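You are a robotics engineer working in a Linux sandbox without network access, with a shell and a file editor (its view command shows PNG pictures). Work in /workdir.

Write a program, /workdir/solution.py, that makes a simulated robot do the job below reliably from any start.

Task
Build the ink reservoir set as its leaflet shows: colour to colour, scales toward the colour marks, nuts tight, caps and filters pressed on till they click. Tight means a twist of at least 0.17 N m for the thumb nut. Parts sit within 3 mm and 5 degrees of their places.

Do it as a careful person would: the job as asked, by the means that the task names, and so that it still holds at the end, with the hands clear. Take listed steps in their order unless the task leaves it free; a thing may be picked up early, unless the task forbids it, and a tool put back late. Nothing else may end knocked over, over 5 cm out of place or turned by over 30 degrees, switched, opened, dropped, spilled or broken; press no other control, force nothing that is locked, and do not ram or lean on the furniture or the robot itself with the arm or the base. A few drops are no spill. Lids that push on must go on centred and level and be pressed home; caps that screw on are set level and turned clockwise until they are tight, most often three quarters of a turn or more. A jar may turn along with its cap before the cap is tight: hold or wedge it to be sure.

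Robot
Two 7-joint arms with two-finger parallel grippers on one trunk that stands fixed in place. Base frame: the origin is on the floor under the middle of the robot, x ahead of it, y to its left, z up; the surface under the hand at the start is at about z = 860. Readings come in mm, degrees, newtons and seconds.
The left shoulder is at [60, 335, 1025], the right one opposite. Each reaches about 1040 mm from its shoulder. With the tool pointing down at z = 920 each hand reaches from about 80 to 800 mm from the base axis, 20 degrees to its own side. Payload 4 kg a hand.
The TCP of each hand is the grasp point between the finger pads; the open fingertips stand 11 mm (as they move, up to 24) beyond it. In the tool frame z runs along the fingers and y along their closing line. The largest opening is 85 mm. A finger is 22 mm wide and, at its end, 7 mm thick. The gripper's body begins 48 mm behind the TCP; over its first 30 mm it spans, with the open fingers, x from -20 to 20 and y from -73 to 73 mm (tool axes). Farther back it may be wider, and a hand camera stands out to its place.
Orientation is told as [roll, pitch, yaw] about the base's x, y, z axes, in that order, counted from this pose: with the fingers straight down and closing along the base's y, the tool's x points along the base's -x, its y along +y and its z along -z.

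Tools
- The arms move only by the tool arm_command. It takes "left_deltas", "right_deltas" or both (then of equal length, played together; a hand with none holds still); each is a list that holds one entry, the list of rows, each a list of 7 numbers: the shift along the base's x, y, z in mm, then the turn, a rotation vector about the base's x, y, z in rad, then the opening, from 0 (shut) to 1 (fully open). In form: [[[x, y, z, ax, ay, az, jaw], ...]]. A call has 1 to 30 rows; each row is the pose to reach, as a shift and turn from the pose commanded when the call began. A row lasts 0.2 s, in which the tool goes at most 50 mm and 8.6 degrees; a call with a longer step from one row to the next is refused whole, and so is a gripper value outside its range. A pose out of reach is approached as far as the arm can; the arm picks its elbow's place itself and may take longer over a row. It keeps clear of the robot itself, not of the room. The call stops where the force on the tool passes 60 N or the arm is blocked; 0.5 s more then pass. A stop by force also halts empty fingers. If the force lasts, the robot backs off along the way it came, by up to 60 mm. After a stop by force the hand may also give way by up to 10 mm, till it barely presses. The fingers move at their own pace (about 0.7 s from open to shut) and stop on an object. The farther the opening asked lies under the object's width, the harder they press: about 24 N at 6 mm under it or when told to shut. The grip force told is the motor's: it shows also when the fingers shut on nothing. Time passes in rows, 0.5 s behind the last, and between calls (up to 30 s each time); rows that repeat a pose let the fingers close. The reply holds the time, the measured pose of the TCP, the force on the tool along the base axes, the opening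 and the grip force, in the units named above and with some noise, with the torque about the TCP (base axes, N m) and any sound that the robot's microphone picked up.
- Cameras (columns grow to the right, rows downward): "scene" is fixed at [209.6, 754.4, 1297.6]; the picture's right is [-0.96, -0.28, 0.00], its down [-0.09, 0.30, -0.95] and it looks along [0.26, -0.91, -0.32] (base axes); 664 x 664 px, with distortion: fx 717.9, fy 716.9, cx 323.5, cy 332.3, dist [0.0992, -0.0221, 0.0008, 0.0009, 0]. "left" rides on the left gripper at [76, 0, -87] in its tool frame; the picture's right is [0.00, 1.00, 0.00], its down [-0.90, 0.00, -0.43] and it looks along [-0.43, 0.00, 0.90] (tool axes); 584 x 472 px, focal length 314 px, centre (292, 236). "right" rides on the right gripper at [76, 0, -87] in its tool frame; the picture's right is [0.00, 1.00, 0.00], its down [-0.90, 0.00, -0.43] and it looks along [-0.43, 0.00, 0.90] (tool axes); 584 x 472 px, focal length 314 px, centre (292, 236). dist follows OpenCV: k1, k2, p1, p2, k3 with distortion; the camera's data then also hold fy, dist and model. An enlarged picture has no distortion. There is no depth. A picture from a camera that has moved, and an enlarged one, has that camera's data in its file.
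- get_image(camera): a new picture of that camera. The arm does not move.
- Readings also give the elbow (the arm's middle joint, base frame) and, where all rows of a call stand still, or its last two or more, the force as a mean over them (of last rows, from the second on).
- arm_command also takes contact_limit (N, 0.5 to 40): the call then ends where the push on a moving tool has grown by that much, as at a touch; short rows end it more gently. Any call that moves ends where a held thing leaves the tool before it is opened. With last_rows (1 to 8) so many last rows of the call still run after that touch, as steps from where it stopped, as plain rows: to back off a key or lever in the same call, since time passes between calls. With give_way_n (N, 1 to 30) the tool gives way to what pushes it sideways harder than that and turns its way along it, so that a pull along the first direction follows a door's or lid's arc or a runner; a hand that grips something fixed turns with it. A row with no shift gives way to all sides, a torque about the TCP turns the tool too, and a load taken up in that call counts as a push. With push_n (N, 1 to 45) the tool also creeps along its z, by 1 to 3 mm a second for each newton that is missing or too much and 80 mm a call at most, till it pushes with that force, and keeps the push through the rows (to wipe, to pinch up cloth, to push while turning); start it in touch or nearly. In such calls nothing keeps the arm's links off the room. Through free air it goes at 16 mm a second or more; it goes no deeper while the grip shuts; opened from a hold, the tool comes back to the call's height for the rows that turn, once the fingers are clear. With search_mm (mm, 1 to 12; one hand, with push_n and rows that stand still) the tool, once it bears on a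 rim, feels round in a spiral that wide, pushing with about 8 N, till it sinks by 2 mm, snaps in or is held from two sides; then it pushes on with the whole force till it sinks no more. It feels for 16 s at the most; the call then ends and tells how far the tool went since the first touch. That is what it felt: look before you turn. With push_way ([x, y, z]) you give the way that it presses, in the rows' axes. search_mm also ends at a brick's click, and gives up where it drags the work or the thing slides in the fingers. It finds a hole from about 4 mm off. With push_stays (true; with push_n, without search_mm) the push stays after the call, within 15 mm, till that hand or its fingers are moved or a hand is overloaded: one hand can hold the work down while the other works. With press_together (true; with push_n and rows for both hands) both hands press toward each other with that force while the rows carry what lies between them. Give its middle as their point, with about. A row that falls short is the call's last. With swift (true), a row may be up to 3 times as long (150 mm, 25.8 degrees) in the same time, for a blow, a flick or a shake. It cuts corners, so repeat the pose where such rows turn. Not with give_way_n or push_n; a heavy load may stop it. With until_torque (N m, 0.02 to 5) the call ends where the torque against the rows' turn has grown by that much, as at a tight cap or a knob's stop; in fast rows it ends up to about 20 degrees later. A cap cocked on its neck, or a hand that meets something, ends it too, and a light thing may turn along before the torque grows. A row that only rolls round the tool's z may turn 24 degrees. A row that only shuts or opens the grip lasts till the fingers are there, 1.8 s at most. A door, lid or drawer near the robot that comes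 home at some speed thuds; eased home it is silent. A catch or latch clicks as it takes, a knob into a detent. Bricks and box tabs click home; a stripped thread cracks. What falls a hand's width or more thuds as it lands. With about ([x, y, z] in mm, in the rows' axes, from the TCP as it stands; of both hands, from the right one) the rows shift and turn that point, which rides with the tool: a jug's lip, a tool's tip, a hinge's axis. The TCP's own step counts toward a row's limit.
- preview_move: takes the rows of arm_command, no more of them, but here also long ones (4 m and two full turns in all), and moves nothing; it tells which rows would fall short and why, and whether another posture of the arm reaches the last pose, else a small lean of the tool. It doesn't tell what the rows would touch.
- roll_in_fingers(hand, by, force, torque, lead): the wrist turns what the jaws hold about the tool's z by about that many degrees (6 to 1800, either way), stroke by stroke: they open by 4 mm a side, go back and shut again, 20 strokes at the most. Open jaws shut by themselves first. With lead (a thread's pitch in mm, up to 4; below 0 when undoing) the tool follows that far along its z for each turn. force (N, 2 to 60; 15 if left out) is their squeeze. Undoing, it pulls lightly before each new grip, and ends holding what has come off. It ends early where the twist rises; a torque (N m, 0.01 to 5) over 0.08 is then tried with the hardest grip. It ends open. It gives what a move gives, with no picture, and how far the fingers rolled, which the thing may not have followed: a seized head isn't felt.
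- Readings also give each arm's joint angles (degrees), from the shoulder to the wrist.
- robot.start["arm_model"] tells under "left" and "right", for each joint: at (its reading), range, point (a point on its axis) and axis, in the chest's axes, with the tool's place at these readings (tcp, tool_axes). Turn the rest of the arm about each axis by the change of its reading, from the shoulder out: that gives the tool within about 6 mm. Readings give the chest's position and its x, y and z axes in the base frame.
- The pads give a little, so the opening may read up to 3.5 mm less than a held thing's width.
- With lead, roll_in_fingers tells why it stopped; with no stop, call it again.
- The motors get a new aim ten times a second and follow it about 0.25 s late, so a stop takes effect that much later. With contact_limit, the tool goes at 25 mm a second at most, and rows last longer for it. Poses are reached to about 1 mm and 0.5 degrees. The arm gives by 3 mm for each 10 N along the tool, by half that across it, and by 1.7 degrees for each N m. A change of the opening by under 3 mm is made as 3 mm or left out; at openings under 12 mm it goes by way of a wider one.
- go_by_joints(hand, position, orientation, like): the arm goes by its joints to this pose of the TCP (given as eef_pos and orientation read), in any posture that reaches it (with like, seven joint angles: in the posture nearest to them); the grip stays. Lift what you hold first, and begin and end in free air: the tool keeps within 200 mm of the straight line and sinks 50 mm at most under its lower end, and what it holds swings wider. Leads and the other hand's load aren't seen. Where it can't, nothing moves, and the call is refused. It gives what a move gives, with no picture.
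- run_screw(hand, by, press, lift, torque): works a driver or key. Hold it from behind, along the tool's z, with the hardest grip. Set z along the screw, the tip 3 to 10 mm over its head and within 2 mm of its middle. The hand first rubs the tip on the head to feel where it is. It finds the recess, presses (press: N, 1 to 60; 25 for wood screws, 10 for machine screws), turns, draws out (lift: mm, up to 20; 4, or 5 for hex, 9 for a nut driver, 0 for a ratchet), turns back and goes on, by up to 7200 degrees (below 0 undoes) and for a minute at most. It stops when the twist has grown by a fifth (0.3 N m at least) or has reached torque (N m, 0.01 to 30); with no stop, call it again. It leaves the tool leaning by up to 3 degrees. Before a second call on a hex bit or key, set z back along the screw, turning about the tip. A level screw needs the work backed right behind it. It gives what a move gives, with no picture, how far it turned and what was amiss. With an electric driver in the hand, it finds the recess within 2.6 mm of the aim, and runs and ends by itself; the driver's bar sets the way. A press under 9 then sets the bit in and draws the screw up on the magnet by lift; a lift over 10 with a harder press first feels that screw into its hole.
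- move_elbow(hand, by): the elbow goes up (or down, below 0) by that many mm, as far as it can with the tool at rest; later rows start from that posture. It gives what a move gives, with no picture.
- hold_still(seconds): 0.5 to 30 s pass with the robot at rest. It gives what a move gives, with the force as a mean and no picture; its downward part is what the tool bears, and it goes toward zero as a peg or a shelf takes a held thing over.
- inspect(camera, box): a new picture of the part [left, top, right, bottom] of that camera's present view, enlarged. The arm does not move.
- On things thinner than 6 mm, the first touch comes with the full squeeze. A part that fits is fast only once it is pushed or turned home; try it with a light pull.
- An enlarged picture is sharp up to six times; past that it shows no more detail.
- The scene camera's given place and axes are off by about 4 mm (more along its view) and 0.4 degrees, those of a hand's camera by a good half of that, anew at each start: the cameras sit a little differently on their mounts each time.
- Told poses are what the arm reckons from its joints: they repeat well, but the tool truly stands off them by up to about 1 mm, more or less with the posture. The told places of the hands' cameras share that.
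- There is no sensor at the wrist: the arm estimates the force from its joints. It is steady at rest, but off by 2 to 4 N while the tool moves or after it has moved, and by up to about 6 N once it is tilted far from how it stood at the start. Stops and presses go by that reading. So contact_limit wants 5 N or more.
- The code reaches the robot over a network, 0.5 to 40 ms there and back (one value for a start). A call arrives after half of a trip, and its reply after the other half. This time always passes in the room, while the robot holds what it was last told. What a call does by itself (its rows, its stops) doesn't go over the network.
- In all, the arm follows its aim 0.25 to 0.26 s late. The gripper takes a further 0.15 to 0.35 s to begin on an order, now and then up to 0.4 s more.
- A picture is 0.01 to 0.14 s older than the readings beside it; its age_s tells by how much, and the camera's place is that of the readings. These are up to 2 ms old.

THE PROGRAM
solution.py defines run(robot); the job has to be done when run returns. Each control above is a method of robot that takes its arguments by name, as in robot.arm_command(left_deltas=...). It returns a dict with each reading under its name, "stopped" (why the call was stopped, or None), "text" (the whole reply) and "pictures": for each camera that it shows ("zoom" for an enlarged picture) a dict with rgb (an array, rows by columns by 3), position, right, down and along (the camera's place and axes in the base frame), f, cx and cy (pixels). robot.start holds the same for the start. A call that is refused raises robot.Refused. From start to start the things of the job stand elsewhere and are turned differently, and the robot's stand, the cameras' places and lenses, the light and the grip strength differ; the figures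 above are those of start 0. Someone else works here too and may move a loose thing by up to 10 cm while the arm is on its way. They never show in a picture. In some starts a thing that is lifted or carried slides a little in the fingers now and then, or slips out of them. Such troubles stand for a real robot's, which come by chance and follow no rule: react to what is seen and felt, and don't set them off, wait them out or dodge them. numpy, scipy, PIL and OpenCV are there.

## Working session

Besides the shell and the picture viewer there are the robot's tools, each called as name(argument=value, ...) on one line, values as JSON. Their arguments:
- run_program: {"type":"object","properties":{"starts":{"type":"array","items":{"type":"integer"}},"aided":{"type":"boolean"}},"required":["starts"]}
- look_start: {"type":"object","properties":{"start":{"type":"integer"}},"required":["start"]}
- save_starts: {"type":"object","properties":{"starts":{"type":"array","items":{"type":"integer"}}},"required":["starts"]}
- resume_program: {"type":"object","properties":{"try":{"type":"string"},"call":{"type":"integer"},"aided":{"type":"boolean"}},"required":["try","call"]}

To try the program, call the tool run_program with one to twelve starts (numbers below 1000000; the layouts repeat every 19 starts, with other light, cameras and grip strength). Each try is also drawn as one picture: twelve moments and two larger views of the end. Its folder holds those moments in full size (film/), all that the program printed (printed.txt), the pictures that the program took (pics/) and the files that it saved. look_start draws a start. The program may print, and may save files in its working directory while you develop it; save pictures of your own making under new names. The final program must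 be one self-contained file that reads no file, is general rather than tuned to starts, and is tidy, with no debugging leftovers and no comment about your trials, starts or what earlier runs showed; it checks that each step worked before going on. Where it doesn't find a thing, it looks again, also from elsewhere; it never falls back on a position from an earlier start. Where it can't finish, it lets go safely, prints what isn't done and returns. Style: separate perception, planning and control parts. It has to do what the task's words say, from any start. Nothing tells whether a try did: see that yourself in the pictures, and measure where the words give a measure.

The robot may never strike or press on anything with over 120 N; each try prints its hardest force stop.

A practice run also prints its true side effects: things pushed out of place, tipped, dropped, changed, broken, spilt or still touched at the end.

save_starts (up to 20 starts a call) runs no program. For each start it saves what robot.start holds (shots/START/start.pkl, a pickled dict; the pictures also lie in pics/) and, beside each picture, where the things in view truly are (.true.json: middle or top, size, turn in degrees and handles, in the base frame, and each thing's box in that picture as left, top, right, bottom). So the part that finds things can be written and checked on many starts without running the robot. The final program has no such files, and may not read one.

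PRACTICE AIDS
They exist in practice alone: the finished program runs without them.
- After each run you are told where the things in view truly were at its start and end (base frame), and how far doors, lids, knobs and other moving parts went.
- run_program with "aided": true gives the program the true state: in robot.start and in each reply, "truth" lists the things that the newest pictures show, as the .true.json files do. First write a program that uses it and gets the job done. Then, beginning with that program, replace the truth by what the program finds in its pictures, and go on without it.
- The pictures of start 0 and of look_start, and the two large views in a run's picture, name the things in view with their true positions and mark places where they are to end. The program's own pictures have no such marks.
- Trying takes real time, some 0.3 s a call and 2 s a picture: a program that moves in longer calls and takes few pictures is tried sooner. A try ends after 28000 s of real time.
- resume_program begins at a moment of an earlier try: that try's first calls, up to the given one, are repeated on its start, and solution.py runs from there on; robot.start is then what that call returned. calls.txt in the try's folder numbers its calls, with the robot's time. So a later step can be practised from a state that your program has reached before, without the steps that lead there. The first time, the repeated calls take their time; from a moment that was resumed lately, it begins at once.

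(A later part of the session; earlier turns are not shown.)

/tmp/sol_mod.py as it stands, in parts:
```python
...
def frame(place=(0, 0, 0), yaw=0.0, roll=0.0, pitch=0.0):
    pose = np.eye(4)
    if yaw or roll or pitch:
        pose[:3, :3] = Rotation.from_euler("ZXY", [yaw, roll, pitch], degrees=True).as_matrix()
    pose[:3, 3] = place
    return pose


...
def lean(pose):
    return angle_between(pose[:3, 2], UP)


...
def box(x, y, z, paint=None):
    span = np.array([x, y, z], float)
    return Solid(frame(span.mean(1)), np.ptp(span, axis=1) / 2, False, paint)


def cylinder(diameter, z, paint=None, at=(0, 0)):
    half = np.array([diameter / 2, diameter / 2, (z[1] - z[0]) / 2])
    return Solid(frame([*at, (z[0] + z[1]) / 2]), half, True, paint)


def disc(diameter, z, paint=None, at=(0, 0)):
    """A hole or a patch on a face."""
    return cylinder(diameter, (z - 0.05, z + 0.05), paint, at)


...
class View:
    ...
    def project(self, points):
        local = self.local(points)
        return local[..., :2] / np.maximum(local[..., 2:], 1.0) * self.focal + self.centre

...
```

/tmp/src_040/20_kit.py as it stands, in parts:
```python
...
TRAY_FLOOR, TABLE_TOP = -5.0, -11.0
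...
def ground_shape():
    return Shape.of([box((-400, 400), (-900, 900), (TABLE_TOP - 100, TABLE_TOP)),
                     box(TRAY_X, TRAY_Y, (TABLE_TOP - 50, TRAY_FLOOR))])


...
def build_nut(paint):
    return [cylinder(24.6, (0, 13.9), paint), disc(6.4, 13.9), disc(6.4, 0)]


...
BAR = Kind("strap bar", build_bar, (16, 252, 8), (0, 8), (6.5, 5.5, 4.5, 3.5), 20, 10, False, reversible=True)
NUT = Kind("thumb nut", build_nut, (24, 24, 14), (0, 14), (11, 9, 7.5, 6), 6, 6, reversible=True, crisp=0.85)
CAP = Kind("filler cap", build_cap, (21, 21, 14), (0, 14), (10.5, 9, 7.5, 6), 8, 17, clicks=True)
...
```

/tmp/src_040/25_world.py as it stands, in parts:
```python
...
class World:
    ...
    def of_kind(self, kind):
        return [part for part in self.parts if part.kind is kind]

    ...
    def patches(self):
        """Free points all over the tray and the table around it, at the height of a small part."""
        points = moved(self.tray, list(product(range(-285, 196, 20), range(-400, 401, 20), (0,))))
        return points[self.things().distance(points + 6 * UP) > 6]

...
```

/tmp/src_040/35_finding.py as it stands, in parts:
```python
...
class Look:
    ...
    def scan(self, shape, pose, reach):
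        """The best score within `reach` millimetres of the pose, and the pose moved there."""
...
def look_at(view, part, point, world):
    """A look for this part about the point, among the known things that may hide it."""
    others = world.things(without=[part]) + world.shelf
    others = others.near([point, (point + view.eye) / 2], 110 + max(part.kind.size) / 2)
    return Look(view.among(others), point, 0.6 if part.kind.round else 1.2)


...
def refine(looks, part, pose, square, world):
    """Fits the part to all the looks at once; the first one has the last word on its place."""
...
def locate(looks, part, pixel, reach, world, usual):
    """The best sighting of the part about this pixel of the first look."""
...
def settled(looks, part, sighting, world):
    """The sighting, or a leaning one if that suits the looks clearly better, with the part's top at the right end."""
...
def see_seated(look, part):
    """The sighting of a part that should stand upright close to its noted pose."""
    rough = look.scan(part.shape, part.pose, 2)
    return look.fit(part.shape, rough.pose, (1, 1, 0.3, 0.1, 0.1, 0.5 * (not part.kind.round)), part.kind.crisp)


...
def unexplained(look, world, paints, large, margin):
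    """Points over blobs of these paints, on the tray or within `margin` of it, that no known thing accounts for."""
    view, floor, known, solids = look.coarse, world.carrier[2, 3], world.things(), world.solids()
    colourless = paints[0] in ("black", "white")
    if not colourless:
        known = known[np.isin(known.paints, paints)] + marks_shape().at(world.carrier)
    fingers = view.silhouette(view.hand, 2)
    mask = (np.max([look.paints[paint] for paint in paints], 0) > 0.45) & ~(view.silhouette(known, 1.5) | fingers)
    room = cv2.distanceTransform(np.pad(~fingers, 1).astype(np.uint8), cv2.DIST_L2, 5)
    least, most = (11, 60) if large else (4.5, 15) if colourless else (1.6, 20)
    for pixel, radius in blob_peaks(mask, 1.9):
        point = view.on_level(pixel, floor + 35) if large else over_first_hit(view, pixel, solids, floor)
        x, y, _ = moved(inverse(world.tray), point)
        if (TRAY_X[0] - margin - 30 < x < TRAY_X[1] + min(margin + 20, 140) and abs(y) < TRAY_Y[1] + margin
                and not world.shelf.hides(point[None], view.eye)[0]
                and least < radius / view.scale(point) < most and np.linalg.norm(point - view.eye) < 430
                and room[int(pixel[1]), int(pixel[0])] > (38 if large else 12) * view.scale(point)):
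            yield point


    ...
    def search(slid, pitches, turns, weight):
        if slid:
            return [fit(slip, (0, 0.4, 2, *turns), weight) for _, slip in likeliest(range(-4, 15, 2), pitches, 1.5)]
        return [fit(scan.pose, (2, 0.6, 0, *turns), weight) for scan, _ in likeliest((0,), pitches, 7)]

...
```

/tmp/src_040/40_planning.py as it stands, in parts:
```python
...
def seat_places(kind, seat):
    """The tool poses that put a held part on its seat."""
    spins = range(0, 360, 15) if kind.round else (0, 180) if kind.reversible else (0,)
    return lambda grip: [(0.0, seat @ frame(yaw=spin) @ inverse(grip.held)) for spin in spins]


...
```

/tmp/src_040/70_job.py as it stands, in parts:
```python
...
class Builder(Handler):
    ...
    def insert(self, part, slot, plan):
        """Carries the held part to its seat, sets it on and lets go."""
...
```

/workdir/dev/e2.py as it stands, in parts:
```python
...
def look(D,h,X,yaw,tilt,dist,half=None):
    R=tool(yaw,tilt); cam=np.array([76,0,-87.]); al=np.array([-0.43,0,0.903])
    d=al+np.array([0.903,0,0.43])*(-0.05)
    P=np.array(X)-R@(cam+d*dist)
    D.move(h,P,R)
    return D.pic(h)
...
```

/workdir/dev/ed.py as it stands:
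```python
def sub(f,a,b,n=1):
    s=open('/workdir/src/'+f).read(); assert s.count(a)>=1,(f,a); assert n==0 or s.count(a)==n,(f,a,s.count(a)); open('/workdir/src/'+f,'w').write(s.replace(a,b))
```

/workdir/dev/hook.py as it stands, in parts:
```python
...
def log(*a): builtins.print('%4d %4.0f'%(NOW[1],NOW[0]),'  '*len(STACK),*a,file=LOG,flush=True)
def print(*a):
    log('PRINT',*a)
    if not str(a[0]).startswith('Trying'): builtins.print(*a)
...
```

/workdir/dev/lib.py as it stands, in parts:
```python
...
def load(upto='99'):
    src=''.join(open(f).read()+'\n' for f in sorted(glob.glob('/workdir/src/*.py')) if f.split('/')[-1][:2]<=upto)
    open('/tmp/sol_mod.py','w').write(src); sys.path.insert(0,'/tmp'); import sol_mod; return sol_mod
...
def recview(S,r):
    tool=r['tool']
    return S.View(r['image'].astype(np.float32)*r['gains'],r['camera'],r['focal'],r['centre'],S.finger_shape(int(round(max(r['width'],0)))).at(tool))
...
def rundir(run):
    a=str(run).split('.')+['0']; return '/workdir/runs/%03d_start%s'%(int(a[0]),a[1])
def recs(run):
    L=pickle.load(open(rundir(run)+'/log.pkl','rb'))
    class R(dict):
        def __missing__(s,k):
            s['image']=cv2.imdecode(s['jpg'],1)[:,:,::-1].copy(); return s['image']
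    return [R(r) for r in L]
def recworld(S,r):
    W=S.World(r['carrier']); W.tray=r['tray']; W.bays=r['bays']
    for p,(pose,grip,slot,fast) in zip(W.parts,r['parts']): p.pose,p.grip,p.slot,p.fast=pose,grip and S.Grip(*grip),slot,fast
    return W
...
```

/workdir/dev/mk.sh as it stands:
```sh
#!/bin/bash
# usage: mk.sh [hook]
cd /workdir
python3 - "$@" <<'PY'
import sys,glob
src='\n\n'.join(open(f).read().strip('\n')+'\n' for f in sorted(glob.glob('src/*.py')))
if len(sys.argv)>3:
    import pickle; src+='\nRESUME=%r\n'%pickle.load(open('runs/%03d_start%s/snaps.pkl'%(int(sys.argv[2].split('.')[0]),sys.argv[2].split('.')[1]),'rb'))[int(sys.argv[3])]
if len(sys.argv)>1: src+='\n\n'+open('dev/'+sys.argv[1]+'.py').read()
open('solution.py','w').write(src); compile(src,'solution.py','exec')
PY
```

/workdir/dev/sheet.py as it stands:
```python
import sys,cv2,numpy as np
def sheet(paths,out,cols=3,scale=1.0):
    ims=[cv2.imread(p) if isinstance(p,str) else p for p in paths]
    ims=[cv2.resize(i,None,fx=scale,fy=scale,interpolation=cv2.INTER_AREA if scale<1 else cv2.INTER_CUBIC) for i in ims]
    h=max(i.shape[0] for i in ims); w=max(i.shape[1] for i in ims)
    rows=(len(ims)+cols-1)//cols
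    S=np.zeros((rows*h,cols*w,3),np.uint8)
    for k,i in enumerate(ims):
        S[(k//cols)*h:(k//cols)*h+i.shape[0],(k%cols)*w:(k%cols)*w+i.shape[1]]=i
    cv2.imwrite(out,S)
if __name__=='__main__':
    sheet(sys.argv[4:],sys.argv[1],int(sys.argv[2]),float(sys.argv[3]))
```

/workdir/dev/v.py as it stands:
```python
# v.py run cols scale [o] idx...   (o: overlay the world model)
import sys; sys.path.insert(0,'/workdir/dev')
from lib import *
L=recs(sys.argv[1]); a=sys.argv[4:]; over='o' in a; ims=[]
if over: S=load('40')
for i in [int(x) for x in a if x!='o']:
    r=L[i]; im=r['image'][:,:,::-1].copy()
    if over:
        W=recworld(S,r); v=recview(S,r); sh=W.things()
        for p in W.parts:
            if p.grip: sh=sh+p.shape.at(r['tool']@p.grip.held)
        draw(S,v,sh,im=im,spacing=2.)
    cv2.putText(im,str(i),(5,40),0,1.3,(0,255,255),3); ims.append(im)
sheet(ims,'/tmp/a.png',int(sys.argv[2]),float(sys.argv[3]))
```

View /tmp/a.png

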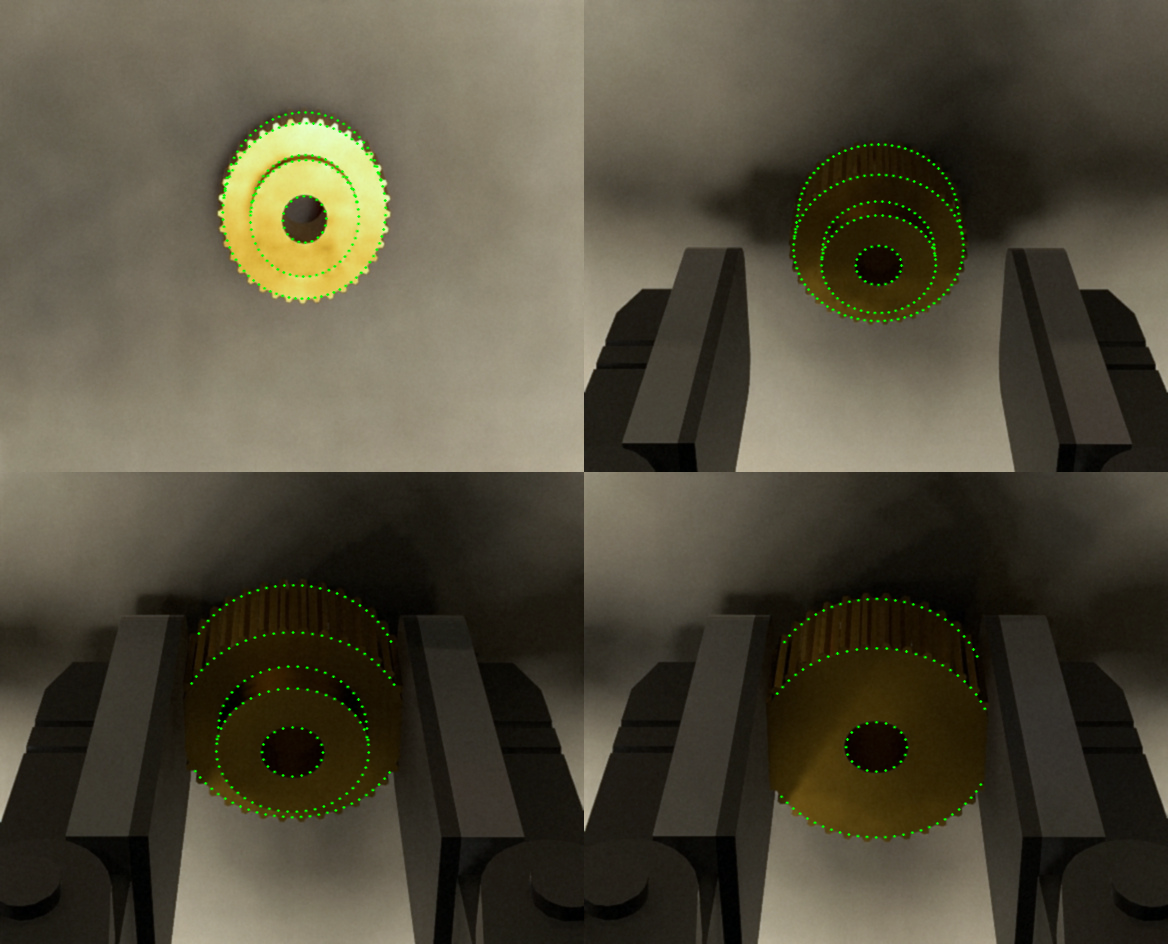

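```bash
cd /workdir; grep -E "(check|identify|fit_held).*port seal.*\^([3-9][0-9])\.[0-9]" runs/0[23]*/log.txt runs/04*/log.txt | grep -v "plan" | sed -E 's/ +/ /g' | cut -c1-170 | awk 'NR%3==1' | head -30; ls runs | tail -50 | tr '\n' ' '
```

```text
runs/028_start6/log.txt: 223 293 identify [415.1, -109.5, 867.0] -> None port seal [408.1, -109.6, 869.5]^89.7 err[0.0, 0.0, 0.5] tilt90 #102 
runs/028_start6/log.txt: 290 377 check port seal -> True [418.4, -108.1, 869.1]^89.9 n3 err[0.5, 0.3, 0.1] tilt90 #120 
runs/028_start6/log.txt: 337 453 check port seal -> True [408.6, -109.3, 869.0]^89.8 n3 err[0.5, 0.2, 0.0] tilt90 #137 
runs/028_start6/log.txt: 374 512 check port seal -> True [418.4, -108.1, 869.2]^90.0 n3 err[0.5, 0.3, 0.2] tilt90 #146 
runs/028_start6/log.txt: 410 570 fit_held port seal -> S0.79 [1.4, -0.2, 19.3]^90.0 err[0.4, 0.7, 0.1] tilt90 w16.1 #155 
runs/028_start6/log.txt: 416 576 fit_held port seal -> S0.83 [1.4, 0.5, 18.8]^90.0 err[-0.1, 0.7, 0.4] tilt90 w16.1 #158 
runs/028_start6/log.txt: 439 602 fit_held port seal -> S0.74 [8.0, -0.1, 19.3]^90.0 err[0.2, 0.9, 0.5] tilt90 w16.3 #162 
runs/028_start6/log.txt: 445 608 fit_held port seal -> S0.72 [8.0, 0.0, 18.6]^90.0 err[0.1, -0.3, 1.8] tilt90 w16.3 #165 
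runs/028_start6/log.txt: 469 643 fit_held port seal -> S0.59 [-7.8, -0.3, 19.3]^90.0 err[-0.1, -0.1, -0.6] tilt90 w16.3 #169 
runs/028_start6/log.txt: 475 648 fit_held port seal -> S0.74 [-7.8, 0.3, 19.2]^90.0 err[0.5, 0.9, 0.4] tilt90 w16.3 #172 
runs/028_start6/log.txt: 497 680 fit_held port seal -> S0.78 [-7.7, -0.6, 19.3]^90.0 err[-0.5, 0.3, 0.1] tilt90 w16.3 #176 
runs/028_start6/log.txt: 504 689 fit_held port seal -> S0.72 [-7.7, 0.9, 18.8]^90.0 err[0.6, 0.8, 0.8] tilt90 w16.3 #179 
runs/028_start6/log.txt: 527 718 fit_held port seal -> S0.57 [6.2, 0.7, 19.3]^90.0 err[1.0, 0.8, -0.4] tilt90 w16.3 #183 
runs/028_start6/log.txt: 533 725 fit_held port seal -> S0.73 [6.2, -0.3, 19.1]^90.0 err[0.0, 0.9, 0.5] tilt90 w16.3 #186 
runs/028_start6/log.txt: 555 756 fit_held port seal -> S0.53 [-5.7, -0.5, 19.3]^90.0 err[-0.5, 1.1, 1.1] tilt90 w20.4 #190 
runs/028_start6/log.txt: 561 761 fit_held port seal -> S0.73 [-5.7, 0.5, 18.7]^90.0 err[-1.5, 0.3, 2.4] tilt90 w16.3 #193 
runs/028_start6/log.txt: 584 794 fit_held port seal -> S0.59 [7.3, 0.6, 19.3]^90.0 err[0.9, 0.9, -0.4] tilt90 w16.1 #197 
runs/028_start6/log.txt: 590 800 fit_held port seal -> S0.68 [7.3, -0.4, 19.6]^90.0 err[-0.7, 1.7, -1.2] tilt90 w16.1 #200 
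runs/028_start6/log.txt: 610 829 fit_held port seal -> S0.75 [7.3, 0.0, 19.3]^90.0 err[-0.5, 0.8, -0.4] tilt90 w16.1 #204 
runs/028_start6/log.txt: 616 833 fit_held port seal -> S0.74 [7.3, 0.1, 19.9]^90.0 err[-0.0, 0.9, -0.3] tilt90 w16.1 #207 
runs/030_start16/log.txt: 295 439 check port seal -> True [691.0, -115.3, 880.2]^89.7 n2 err[1.3, 1.2, 0.2] tilt90 #104 
runs/030_start16/log.txt: 387 611 check port seal -> True [691.0, -115.5, 879.3]^89.6 n3 err[1.3, 1.0, -0.7] tilt90 #129 
runs/030_start16/log.txt: 475 754 check port seal -> True [699.7, -120.6, 879.6]^89.8 n3 err[1.4, 0.9, -0.4] tilt90 #153 
runs/030_start16/log.txt: 576 927 check port seal -> True [699.6, -120.2, 879.7]^89.8 n3 err[1.3, 1.3, -0.3] tilt90 #180 
runs/032_start12/log.txt: 146 242 fit_held port seal -> S0.75 [-9.8, -1.2, 32.8]^31.2 err[-0.4, -0.7, -6.3] tilt11 BAD w15.7 #66 
runs/032_start12/log.txt: 201 327 fit_held port seal -> S0.52 [-9.2, -0.4, 28.5]^35.0 err[-0.4, 1.1, -0.9] tilt20 w15.7 #82 
runs/032_start12/log.txt: 207 335 fit_held port seal -> S0.74 [-7.0, 1.6, 27.1]^31.7 err[-1.2, 0.9, 0.9] tilt5 w15.1 #85 
runs/032_start12/log.txt: 213 342 fit_held port seal -> S0.85 [-6.2, 1.7, 25.9]^31.7 err[-2.2, 0.7, 1.9] tilt6 w15.1 #88 
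runs/034_start29/log.txt: 225 391 check port seal -> True [603.8, 23.9, 877.2]^43.3 n2 err[-0.4, -0.4, -0.2] tilt43 #91 
runs/034_start29/log.txt: 238 405 fit_held port seal -> S0.89 [-1.9, -0.1, 25.9]^35.0 err[0.3, 0.2, 0.4] tilt0 w18.0 #96 
029_start16 029_start6 030_start10 030_start13 030_start16 030_start6 030_start7 030_start8 031_start10 031_start16 031_start6 031_start7 031_start8 032_start12 032_start13 032_start15 032_start16 032_start17 032_start6 033_start19 033_start21 033_start22 033_start23 033_start26 033_start27 033_start28 033_start29 033_start33 034_start21 034_start22 034_start23 034_start27 034_start29 034_start33 035_start23 035_start40 035_start42 035_start44 035_start47 035_start49 036_start49 037_start49 038_start42 039_start42 040_start57 040_start58 040_start60 040_start62 040_start66 040_start71 
```

```bash
cd /workdir; python3 - <<'E'
import sys; sys.path.insert(0,'dev')
from lib import *
L=recs('28.6'); ims=[L[i]['image'][:,:,::-1] for i in (102,120,137,146,155,169,183,197)]
L=recs('30.16'); ims+=[L[i]['image'][:,:,::-1] for i in (104,129,153,180)]
sheet(ims,'/tmp/a.png',4,.6)
E
```

```text
(no output)
```

View /tmp/a.png

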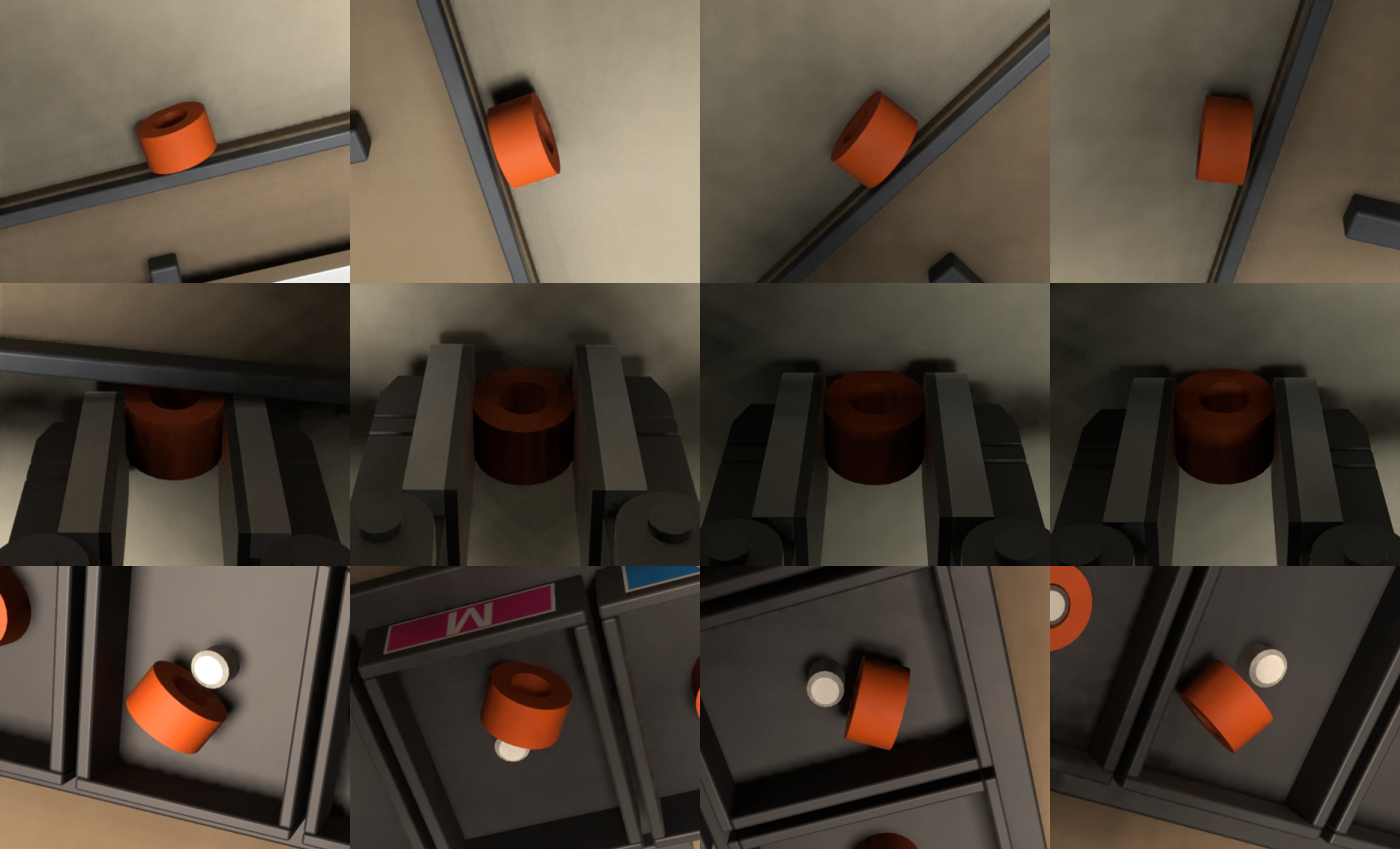

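```bash
cd /workdir; python3 - <<'E'
import sys; sys.path.insert(0,'dev')
from ed import sub
sub('20_kit.py','return [cylinder(24.6, (0, 13.9), paint), disc(6.4, 13.9), disc(6.4, 0)]','return [cylinder(24.4, (4, 13.9), paint), cylinder(16, (0, 4), paint), disc(6.4, 13.9), disc(6.4, 0)]')
sub('20_kit.py','(24, 24, 14), (0, 14), (11, 9, 7.5, 6), 6, 6, reversible=True, crisp=0.85)','(24, 24, 14), (4, 14), (11, 9, 7.5, 6), 6, 6, crisp=0.85)')
sub('20_kit.py','box((-400, 400), (-900, 900), (TABLE_TOP - 100, TABLE_TOP))','box((-455, 400), (-900, 900), (TABLE_TOP - 100, TABLE_TOP))')
sub('40_planning.py','range(0, 360, 15) if kind.round else (0, 180) if kind.reversible else (0,)','range(0, 360, 15) if kind.round else (0,)')
sub('35_finding.py','TRAY_X[0] - margin - 30 < x','TRAY_X[0] - 2 * margin - 10 < x')
sub('25_world.py','range(-285, 196, 20)','range(-425, 196, 20)')
E
cat > dev/t_nut2.py <<'E'
import sys,re,glob; sys.path.insert(0,'dev')
from lib import *
S=load('40')
for run in sys.argv[1:]:
    L=recs(run); out=[]
    for line in open(rundir(run)+'/log.txt'):
        m=re.search(r'(identify|check|see_seated).*thumb nut.*?\[([-\d.]+), ([-\d.]+), ([-\d.]+)\]\^.*#(\d+)',line)
        if not m: continue
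        i=int(m[5]); r=L[i]; W=recworld(S,r); p=np.array([float(m[k]) for k in (2,3,4)])
        nuts=W.of_kind(S.NUT); nut=min(nuts,key=lambda n:50 if n.pose is None else np.linalg.norm(n.pose[:3,3]-p))
        v=recview(S,r); look=S.look_at(v,nut,p+7*S.UP,W)
        if m[1]=='see_seated':
            nut.pose=S.frame(p); a=S.see_seated(look,nut); nut.pose=S.frame(p+14*S.UP,pitch=180); b=S.see_seated(look,nut)
            out.append('%d seat %.2f/%.2f r%.1f/%.1f'%(i,a.score,b.score,a.rank,b.rank)); continue
        s=S.settled([look],nut,S.locate([look],nut,v.project(p+7*S.UP),13,W,True),W)
        a=S.refine([look],nut,look.scan(nut.shape,S.frame(p),3).pose,True,W); b=S.refine([look],nut,look.scan(nut.shape,S.frame(p+14*S.UP,pitch=180),3).pose,True,W)
        out.append('%d %s %.2f/%.2f r%.1f/%.1f ^%d'%(i,m[1][:2],a.score,b.score,a.rank,b.rank,S.lean(s.pose) if s.pose is not None else -1))
    print(run,' | '.join(out))
E
python3 dev/t_nut2.py 40.66 40.57 40.58 & python3 dev/t_nut2.py 40.60 40.62 40.71 35.23 35.40; wait
```

```text
40.60 14 id 0.95/0.43 r6.9/3.7 ^0 | 32 ch 0.90/0.40 r6.6/3.5 ^0 | 63 id 0.77/0.42 r5.9/3.7 ^0 | 154 ch 0.83/0.32 r6.0/2.8 ^0 | 161 seat 0.76/0.26 r5.5/2.3 | 162 seat 0.83/0.34 r6.0/2.9 | 163 seat 0.77/0.29 r5.6/2.5 | 164 ch 0.55/0.25 r4.0/2.2 ^0 | 171 seat 0.81/0.34 r5.8/2.9 | 172 seat 0.90/0.39 r6.5/3.4 | 173 seat 0.89/0.35 r6.5/3.0
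40.62 16 id 0.84/0.36 r6.1/3.1 ^0 | 18 id 0.68/0.32 r5.1/2.6 ^3 | 29 ch 0.65/0.31 r4.4/2.5 ^0 | 69 ch 0.57/0.18 r4.0/1.4 ^3 | 134 ch 0.78/0.31 r5.6/2.6 ^2 | 137 ch 0.52/0.10 r3.7/0.8 ^0 | 144 seat 0.75/0.30 r5.4/2.6 | 145 seat 0.77/0.34 r5.5/3.0 | 146 seat 0.68/0.27 r4.9/2.3 | 147 ch 0.85/0.32 r6.1/2.7 ^2 | 154 seat 0.82/0.28 r5.9/2.4 | 155 seat 0.80/0.33 r5.8/2.8 | 156 seat 0.75/0.27 r5.4/2.4
40.71 16 id 0.77/0.33 r5.7/2.9 ^0 | 26 ch 0.92/0.38 r6.6/3.3 ^0 | 51 id 0.96/0.42 r7.0/3.6 ^0 | 82 ch 0.60/0.27 r4.4/2.3 ^1 | 91 ch 0.72/0.31 r5.2/2.7 ^1 | 145 ch 0.86/0.33 r6.2/2.9 ^0 | 152 seat 0.70/0.31 r5.1/2.6 | 153 seat 0.81/0.34 r5.8/3.0 | 154 seat 0.78/0.32 r5.7/2.7 | 155 ch 0.59/0.34 r4.2/2.9 ^0 | 162 seat 0.81/0.40 r5.8/3.4 | 163 seat 0.80/0.36 r5.7/3.1 | 164 seat 0.75/0.29 r5.4/2.5
35.23 16 id 0.88/0.39 r6.5/3.4 ^0 | 19 id 0.53/0.30 r3.6/2.4 ^3 | 24 ch 0.72/0.32 r5.2/2.6 ^4 | 31 ch 0.89/0.40 r6.5/3.4 ^0 | 129 ch 0.92/0.37 r6.6/3.2 ^0 | 140 ch 0.74/0.40 r5.3/3.3 ^0 | 147 seat 0.85/0.42 r6.1/3.6 | 148 seat 0.85/0.36 r6.2/3.1 | 149 seat 0.82/0.31 r5.9/2.7 | 150 ch 0.76/0.36 r5.5/3.1 ^0 | 157 seat 0.81/0.32 r5.9/2.8 | 158 seat 0.85/0.38 r6.1/3.3 | 159 seat 0.81/0.33 r5.9/2.8
35.40 19 id 0.76/0.31 r5.5/2.7 ^0 | 20 id 0.84/0.34 r6.2/3.0 ^0 | 28 ch 0.77/0.33 r5.5/2.8 ^0 | 29 ch 0.78/0.32 r5.6/2.8 ^0 | 149 ch 0.73/0.37 r5.2/3.2 ^0 | 157 seat 0.72/0.30 r5.2/2.5 | 158 seat 0.62/0.25 r4.5/2.1 | 159 seat 0.91/0.38 r6.5/3.3 | 160 ch 0.80/0.28 r5.8/2.4 ^0 | 169 seat 0.73/0.25 r5.3/2.2 | 170 seat 0.84/0.33 r6.0/2.9 | 171 seat 0.68/0.26 r4.9/2.3
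40.66 16 id 0.64/0.30 r4.7/2.6 ^0 | 26 id 0.91/0.37 r6.5/3.2 ^0 | 37 ch 0.91/0.36 r6.6/3.1 ^0 | 68 ch 0.96/0.36 r7.0/3.1 ^0 | 88 ch 0.86/0.29 r6.0/2.5 ^0 | 95 ch 0.78/0.33 r5.6/2.8 ^0 | 116 ch 0.78/0.40 r6.0/3.4 ^0 | 158 ch 0.59/0.30 r4.2/2.6 ^0 | 166 seat 0.89/0.41 r6.3/3.5 | 167 seat 0.85/0.37 r6.1/3.2 | 168 seat 0.80/0.32 r5.8/2.7 | 169 ch 0.75/0.29 r5.4/2.5 ^0 | 174 id 0.67/0.75 r4.8/6.3 ^180 | 175 ch 0.62/0.73 r4.5/6.3 ^180 | 187 seat 0.74/0.81 r5.0/6.5 | 188 seat 0.56/0.78 r4.0/6.7 | 189 ch 0.71/0.58 r4.7/4.6 ^179 | 191 ch 0.71/0.55 r4.8/4.3 ^179 | 198 seat 0.65/0.81 r4.7/6.8 | 199 seat 0.44/0.85 r3.2/7.3 | 200 seat 0.43/0.38 r3.1/3.3 | 201 seat 0.43/0.35 r3.1/3.0 | 202 seat 0.42/0.83 r3.1/7.1 | 203 seat 0.43/0.38 r3.1/3.3 | 204 seat 0.44/0.38 r3.2/3.3 | 205 seat 0.40/0.81 r2.9/7.0 | 206 seat 0.79/0.86 r5.7/7.4 | 207 seat 0.80/0.88 r5.7/7.5 | 208 seat 0.81/0.88 r5.8/7.6 | 209 seat 0.79/0.89 r5.7/7.7
40.57 16 id 0.71/0.40 r5.3/3.5 ^0 | 17 id 0.76/0.48 r5.8/4.1 ^0 | 37 ch 0.72/0.40 r5.5/3.5 ^0 | 126 ch 0.64/0.26 r4.6/2.2 ^0 | 128 ch 0.64/0.20 r4.2/1.7 ^0 | 130 ch 0.44/0.22 r3.1/1.9 ^0 | 132 id 0.55/0.72 r3.8/6.0 ^180 | 138 seat 0.85/0.37 r6.0/3.2 | 139 seat 0.80/0.31 r5.8/2.7 | 140 seat 0.74/0.24 r5.3/2.1 | 141 ch 0.40/0.54 r2.8/4.5 ^180 | 143 ch 0.47/0.67 r3.2/5.4 ^180 | 147 ch 0.45/0.66 r3.1/5.4 ^180 | 149 ch 0.50/0.65 r3.4/5.3 ^180 | 152 ch 0.65/0.76 r4.7/6.6 ^180 | 154 ch 0.47/0.62 r3.2/5.1 ^180 | 156 ch 0.70/0.73 r5.1/6.4 ^180 | 158 ch 0.70/0.83 r4.9/7.0 ^180 | 160 ch 0.65/0.65 r4.7/5.6 ^180 | 169 seat 0.30/0.28 r2.2/2.4 | 170 seat 0.64/0.75 r4.5/6.4 | 171 seat 0.58/0.62 r4.2/5.3 | 172 ch 0.56/0.66 r3.8/5.3 ^179 | 173 ch 0.70/0.64 r4.8/5.1 ^178 | 175 seat 0.75/0.72 r5.4/6.0 | 176 seat 0.70/0.84 r5.1/7.3
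40.58 15 id 0.89/0.39 r6.5/3.4 ^0 | 23 ch 0.82/0.38 r5.9/3.3 ^0 | 25 id 0.92/0.40 r6.7/3.5 ^0 | 36 ch 0.93/0.40 r6.9/3.5 ^0 | 70 ch 0.54/0.18 r3.8/1.5 ^0 | 87 ch 0.93/0.36 r6.8/3.1 ^0 | 151 ch 0.52/0.26 r3.7/2.2 ^0 | 158 seat 0.92/0.39 r6.6/3.3 | 159 seat 0.86/0.35 r6.2/3.0 | 160 seat 0.78/0.29 r5.6/2.5 | 161 ch 0.85/0.33 r6.1/2.8 ^0 | 171 seat 0.85/0.31 r6.2/2.7 | 172 seat 0.87/0.37 r6.3/3.2 | 173 seat 0.79/0.30 r5.7/2.6
```

```bash
cd /workdir; awk '$1>=380 && $1<=720' runs/040_start57/log.txt | grep -v " turn " | cut -c1-190 | head -90; python3 dev/v.py 40.57 4 0.55 128 129 130 131 132 141 143 152 160 169 170 176
```

```text
 381  606    feel [686.3, -261.9, 887.4] [-0.0, -0.0, -1.0] 10 -> -0.2 at[685.9, -261.4, 887.2]^10.1 w32.9 F0.5 T0.15 
 384  608    fit_held thumb nut -> S0.57 [-3.2, 0.3, 27.1]^10.0  w24.5 #133 
 386  609    fit_held thumb nut -> S0.61 [-3.3, 0.1, 27.3]^10.0  w24.5 #134 
 388  613    fit_held thumb nut -> S0.62 [-3.4, 0.2, 27.8]^10.0  w24.5 #135 
 390  614    fit_held thumb nut -> S0.64 [-3.2, 0.1, 26.7]^10.0  w24.5 #136 
 391  614    align thumb nut 0 -> [1.0, -0.2, 0.0]^0.0  
 395  619    feel [0.0, 0.0, 983.4] [-0.0, -0.0, -1.0] 6 -> 1.2 at[606.0, 67.5, 984.6]^9.7 w24.5 F1.5 T0.2 
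 399  622    see_seated thumb nut -> S0.82 [607.2, 67.2, 957.0]^0.0  #138 
 399  622    > tighten thumb nut
 405  635      see_seated thumb nut -> S0.79 [607.0, 66.9, 957.0]^0.0  #139 
 408  639      feel [0.0, 0.0, 984.1] [-0.0, -0.0, -1.0] 10 -> 0.7 at[606.6, 66.8, 984.8]^0.1 w37.9 F-1.2 T0.15 
 511  858        STOP stopped in row 4 (left hand): the torque grew by the amount asked
 516  865      see_seated thumb nut -> S0.68 [608.0, 67.5, 951.0]^0.0  #140 
 516  865  > advance thumb nut [1]
 516  865    plan thumb nut -> T3.2 right held[-1.5, -0.0, 28.9]^18.0 pick[707, -264, 888, -210, 18, 0] place[608, -157, 985, -270, 18, 0]  
 523  878    check thumb nut -> True [711.6, -265.6, 861.3]^16.6 n1  #141 
 524  878  > advance thumb nut [1]
 524  878    plan thumb nut -> T5.1 right held[0.9, 0.0, 27.0]^18.0 pick[710, -268, 888, -30, -2, 6] place[603, -170, 983, -315, -18, 0]  (3.3s)
 530  892    check thumb nut -> True [713.0, -266.3, 863.1]^26.1 n1  #143 
 532  892    check black filler cap -> True [636.4, -289.4, 866.1]^0.0 n3  #145 
 533  892    check blue vent filter -> True [685.9, -155.4, 860.1]^0.0 n3  #146 
 533  892  > advance thumb nut [1]
 533  892    plan thumb nut -> T1.9 right held[-3.5, 0.0, 27.1]^10.0 pick[703, -263, 888, -17, -16, 0] place[609, -164, 984, -315, 10, 0]  
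 538  903    check thumb nut -> True [707.4, -265.1, 862.4]^18.9 n1  #147 
 539  903  > advance thumb nut [1]
 539  903    plan thumb nut -> T6.8 right held[-2.1, -0.0, 27.0]^18.0 pick[706, -265, 889, -16, 1, 0] place[601, -172, 982, -315, -18, 0]  (4.8s)
 544  914    check thumb nut -> True [712.0, -266.4, 863.4]^24.1 n1  #149 (3.5s)
 546  914    check yellow vent filter -> True [619.1, -235.6, 867.7]^0.3 n3  #151 
 546  914  > advance thumb nut [1]
 546  914    plan thumb nut -> T1.7 right held[2.5, 0.0, 27.1]^10.0 pick[708, -266, 890, -16, -14, 1] place[608, -157, 983, -270, 10, 0]  
 551  926    check thumb nut -> True [710.8, -266.5, 861.5]^5.4 n1  #152 
 552  926  > advance thumb nut [1]
 552  926    plan thumb nut -> T2.5 right held[0.5, 0.0, 27.1]^10.0 pick[709, -266, 889, -15, -5, -1] place[605, -168, 984, -315, -10, 0]  
 557  932    check thumb nut -> True [712.4, -266.3, 862.8]^27.9 n1  #154 
 558  932  > advance thumb nut [1]
 558  932    plan thumb nut -> T1.9 right held[-0.9, -0.0, 29.0]^10.0 pick[703, -265, 890, -16, -18, 2] place[611, -162, 986, -315, 10, 0]  
 563  940    check thumb nut -> True [708.8, -265.7, 860.1]^0.0 n1  #156 
 564  940  > advance thumb nut [1]
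 564  940    plan thumb nut -> T2.2 right held[-1.5, -0.0, 28.9]^18.0 pick[701, -266, 888, -180, 18, 0] place[608, -157, 985, -270, 18, 0]  
 570  954    check thumb nut -> True [713.9, -267.5, 860.1]^0.0 n1  #158 (4.0s)
 571  954  > advance thumb nut [1]
 571  954    plan thumb nut -> T3.1 right held[3.5, -0.0, 27.1]^10.0 pick[713, -267, 887, -15, -10, 0] place[607, -165, 984, -315, -10, 0]  (3.0s)
 577  970    check thumb nut -> True [709.3, -266.2, 860.1]^0.0 n1  #160 
 582  977    feel [708.1, -265.8, 887.4] [-0.0, -0.0, -1.0] 10 -> -0.3 at[707.5, -265.7, 887.1]^10.2 w32.4 F1.9 T0.19 
 585  979    fit_held thumb nut -> S0.48 [-0.3, 0.6, 27.7]^10.0  w24.0 #162 
 587  982    fit_held thumb nut -> S0.36 [0.3, 0.4, 31.0]^10.0  w24.0 #163 
 590  993    fit_held thumb nut -> S0.62 [0.3, 0.7, 31.2]^10.0  w24.0 #164 
 592  994    fit_held thumb nut -> S0.62 [0.4, 0.7, 31.6]^10.0  w24.0 #165 
 594  996    fit_held thumb nut -> S0.61 [0.4, 0.3, 31.5]^10.0  w24.0 #166 
 596  996    fit_held thumb nut -> S0.60 [0.3, 0.2, 31.2]^10.0  w24.0 #167 
 597  996    align thumb nut 1 -> [-1.0, 0.4, -0.0]^0.0  
 599 1000    feel [0.0, 0.0, 987.3] [-0.0, -0.0, -1.0] 6 -> -0.4 at[602.8, -168.1, 987.0]^10.1 w24.0 F1.1 T0.12 
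 603 1002    see_seated thumb nut -> S0.24 [607.8, -163.7, 957.1]^0.0  #169 
 609 1014    see_seated thumb nut -> S0.52 [605.7, -163.2, 957.0]^0.0  #170 
 612 1020    see_seated thumb nut -> S0.44 [608.6, -166.6, 957.0]^0.0  #171 
 615 1022    check thumb nut -> True [608.1, -164.3, 957.0]^23.5 n1  #172 
 615 1022  PRINT Trying again: the thumb nut is not on its seat.
 615 1022  > advance thumb nut [1]
 615 1022    plan thumb nut -> T2.0 right held[-0.5, 0.0, 27.1]^10.0 pick[612, -159, 983, -135, -13, 2] place[610, -161, 984, -315, 10, 0]  
 619 1028    check thumb nut -> True [607.9, -163.6, 949.3]^2.0 n2  #173 
 620 1028  > advance thumb nut [1]
 620 1028    > tighten thumb nut
 625 1035      see_seated thumb nut -> S0.66 [608.2, -163.5, 949.3]^2.0  #175 
 629 1040      feel [0.0, 0.0, 976.4] [-0.0, -0.0, -1.0] 10 -> -0.4 at[608.2, -163.5, 976.0]^0.2 w38.4 F1.3 T0.18 
 663 1117        STOP stopped in row 14 (right hand): the torque grew by the amount asked
 668 1122      see_seated thumb nut -> S0.60 [606.3, -165.6, 950.9]^0.0  #176 
 668 1122  > advance filler cap
 668 1122    plan black filler cap -> T3.7 right held[-0.0, 0.0, 27.8]^0.0 pick[636, -289, 894, -30, 0, 0] place[586, 26, 970, 0, 0, 0]  (3.6s)
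 675 1138    check black filler cap -> True [636.5, -289.4, 866.1]^0.0 n3  #177 
 680 1144    feel [636.5, -289.4, 893.9] [-0.0, -0.0, -1.0] 10 -> 0.2 at[636.7, -289.3, 894.1]^0.5 w30.5 F0.8 T0.31 
 683 1146    fit_held black filler cap -> S0.85 [-0.3, 0.4, 27.8]^2.4  w20.9 #179 
 685 1148    fit_held black filler cap -> S0.26 [-6.0, 0.4, 28.2]^30.4  w16.1 #180 
 685 1148  PRINT Trying again: the black filler cap has shifted in the fingers.
 687 1150  > put_down black filler cap
 689 1155    fit_held black filler cap -> S0.35 [-5.9, 0.3, 28.2]^30.3  w16.1 #181 
 691 1157    fit_held black filler cap -> S0.34 [-4.6, 4.9, 26.8]^22.9  w16.1 #182 
 695 1162    feel [0.0, 0.0, 887.3] [-0.0, -0.0, -1.0] 6 -> -0.1 at[301.7, 41.3, 887.2]^2.1 w16.1 F1.1 T0.21 
 699 1165    check black filler cap -> False None n0  #183 
 699 1165  > advance filler cap
 699 1165    plan blue filler cap -> T4.2 right held[-0.9, 0.0, 29.2]^10.0 pick[504, -179, 895, -180, 10, 0] place[582, -23, 972, -180, 10, 0]  (5.6s)
 706 1181    check blue filler cap -> True [507.7, -179.8, 866.0]^0.0 n3  #184 
 708 1181    check black vent filter -> True [409.9, -180.8, 860.1]^0.0 n2  #186 
 711 1188    feel [503.5, -179.8, 894.9] [-0.0, -0.0, -1.0] 10 -> -0.2 at[503.1, -180.1, 894.8]^9.9 w28.8 F1.1 T0.29 
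 714 1190    fit_held blue filler cap -> S0.74 [-0.9, 0.2, 29.2]^10.0  w20.9 #187 
 716 1191    fit_held blue filler cap -> S0.79 [-0.9, 0.1, 29.1]^10.0  w20.9 #188 
 718 1194    fit_held blue filler cap -> S0.76 [-0.8, 0.1, 28.4]^10.0  w20.9 #189 
 720 1195    fit_held blue filler cap -> S0.67 [-0.9, 0.1, 28.7]^10.0  w20.9 #190 
```

View /tmp/a.png

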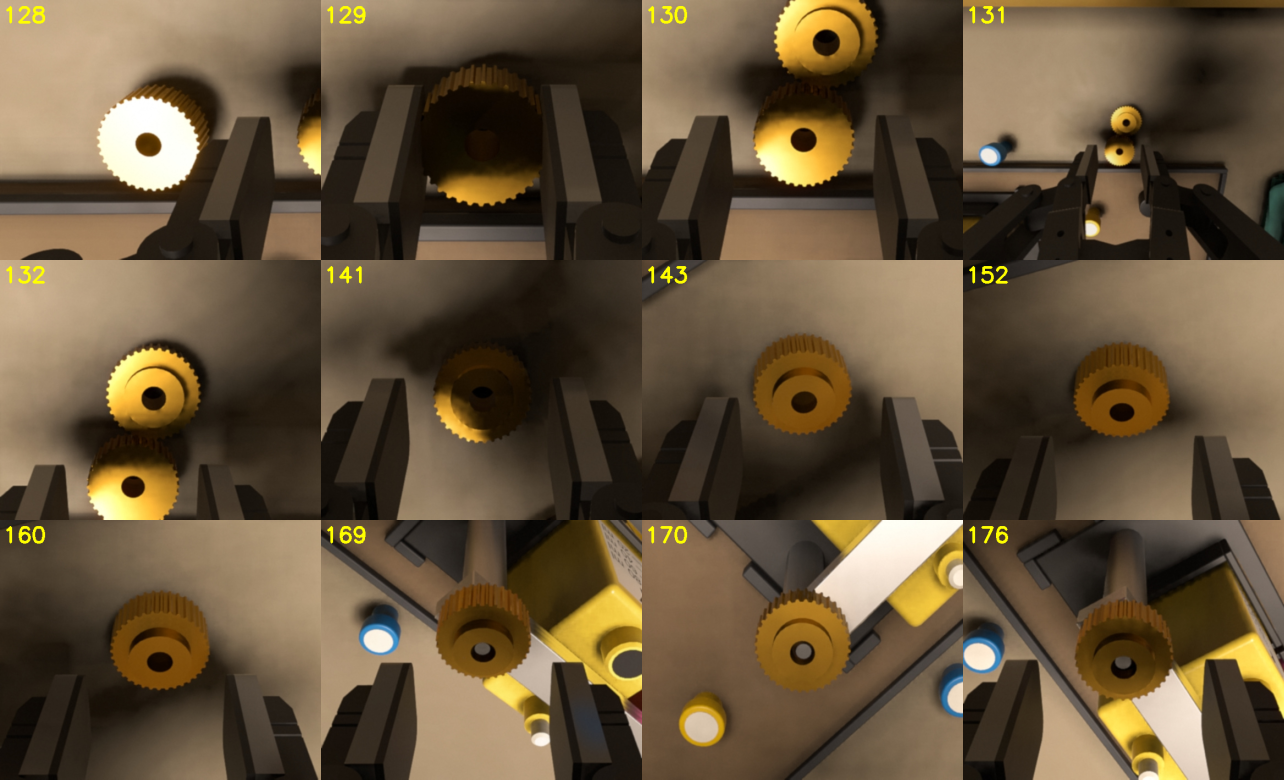

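```bash
cd /workdir; python3 -c "
import pickle
for s in (57,66,58): print(s,list(pickle.load(open('runs/040_start%d/snaps.pkl'%s,'rb'))))"; awk '$1>=345 && $1<=381' runs/040_start57/log.txt | cut -c1-150; dev/mk.sh hook 40.66 616
```

```text
57 [84, 115, 145, 175, 200, 229, 261, 290, 322, 352, 368, 516, 524, 533, 539, 546, 552, 558, 564, 571, 615, 620, 668, 685, 731, 764, 799, 837, 864, 895, 927, 956, 985, 1001, 1047]
66 [81, 114, 146, 174, 183, 217, 246, 272, 306, 338, 369, 421, 452, 600, 616, 681, 688, 731, 744, 757, 769, 779, 799, 940, 970, 1000, 1031, 1060, 1092, 1123, 1154, 1180, 1211]
58 [89, 116, 147, 178, 207, 235, 261, 291, 324, 355, 384, 402, 443, 582, 726, 743, 777, 808, 817, 848, 1014, 1056, 1144, 1152, 1160, 1166, 1234, 1243, 1251, 1258, 1351, 1360, 1368, 1373, 1471, 1555, 1561, 1571, 1578, 1664, 1731, 1740, 1748]
 347  558    feel [0.0, 0.0, 972.2] [-0.0, -0.0, -1.0] 10 -> 17.5 at[606.5, -44.3, 989.7]^2.4 w16.1 F0.8 T0.26 
 348  566      STOP stopped in row 5 (right hand): it sank and bears again, or is held from two sides
 348  566    push 10 -> None at[607.8, -49.2, 969.2]^0.9 w16.1 F0.5 T0.13 (7.5s)
 352  568    see_seated strap bar -> S0.80 [607.8, -48.4, 942.9]^0.0  #125 
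 352  568  > advance thumb nut [0,1]
 352  568    plan thumb nut -> T1.9 right held[-0.9, -0.0, 29.0]^10.0 pick[686, -312, 889, -180, 10, 0] place[602, 68, 986, -180, 10, 0]  
 358  577    check thumb nut -> True [688.9, -312.2, 860.1]^0.0 n2  #126 (5.3s)
 360  577    check thumb nut -> True [687.4, -261.7, 860.1]^0.0 n3  #128 (5.1s)
 364  586    feel [684.7, -312.2, 888.8] [-0.0, -0.0, -1.0] 10 -> -0.1 at[684.9, -311.8, 888.8]^9.9 w33.1 F1.3 T0.17 
 367  588    fit_held thumb nut -> S0.50 [-1.5, 0.2, 28.9]^10.0  w23.5 #129 
 368  591    STOP stopped in row 5 (right hand): the held thing left the tool
 368  591  PRINT Trying again: the right arm was stopped in row 5 (right hand): the held thing left the tool; the commanded pose is now the measured o
 370  592  > advance thumb nut [0,1]
 370  592    plan thumb nut -> T2.0 right held[-3.5, -0.0, 27.1]^10.0 pick[686, -262, 887, -180, 10, 0] place[605, 68, 984, -180, 10, 0]  
 376  598    check thumb nut -> True [687.6, -261.9, 860.1]^0.0 n3  #130 (3.2s)
 378  598    identify [713.5, -269.7, 867.1] -> None thumb nut [713.3, -267.3, 860.1]^0.0  #132 
 381  606    feel [686.3, -261.9, 887.4] [-0.0, -0.0, -1.0] 10 -> -0.2 at[685.9, -261.4, 887.2]^10.1 w32.9 F0.5 T0.15 
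```

resume_program(try="040_start66", call=616)

```text
start 66: the program ran to its end; ended at 2267 s after 821 calls; force stops 0; side effects: none; picture: runs/041_start66/film.png
truly, at the start (base frame, mm): port seal middle [555.0, -297.0, 871.0], turned 7.0 degrees; black reservoir middle [616.0, 135.0, 910.0], turned -96.0 degrees; port seal middle [689.0, 114.0, 865.0], turned -105.0 degrees; blue reservoir middle [499.0, 117.0, 910.0], turned 92.0 degrees; port seal middle [682.0, 228.0, 865.0], turned 16.0 degrees; pink reservoir middle [588.0, 218.0, 910.0], turned 125.0 degrees; port seal middle [408.0, -153.0, 865.0], turned -73.0 degrees; yellow reservoir middle [506.0, 215.0, 910.0], turned -84.0 degrees; strap bar middle [461.0, -50.0, 878.0], turned -90.0 degrees; thumb nut middle [685.0, -182.0, 867.0], turned 102.0 degrees; thumb nut middle [466.0, -342.0, 873.0], turned 154.0 degrees; black filler cap middle [454.0, -241.0, 873.0], turned 8.0 degrees; blue filler cap middle [402.0, -335.0, 867.0], turned 138.0 degrees; pink filler cap middle [689.0, 2.0, 867.0], turned 27.0 degrees; yellow filler cap middle [690.0, -285.0, 867.0], turned 33.0 degrees; black vent filter middle [498.0, -92.0, 876.0], turned 91.0 degrees
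truly, at the end (base frame, mm): 
Giving up: a thumb nut will not go to its place.
Not done: 1 x thumb nut.
Not done: 4 x filler cap.
Not done: 4 x vent filter.
```

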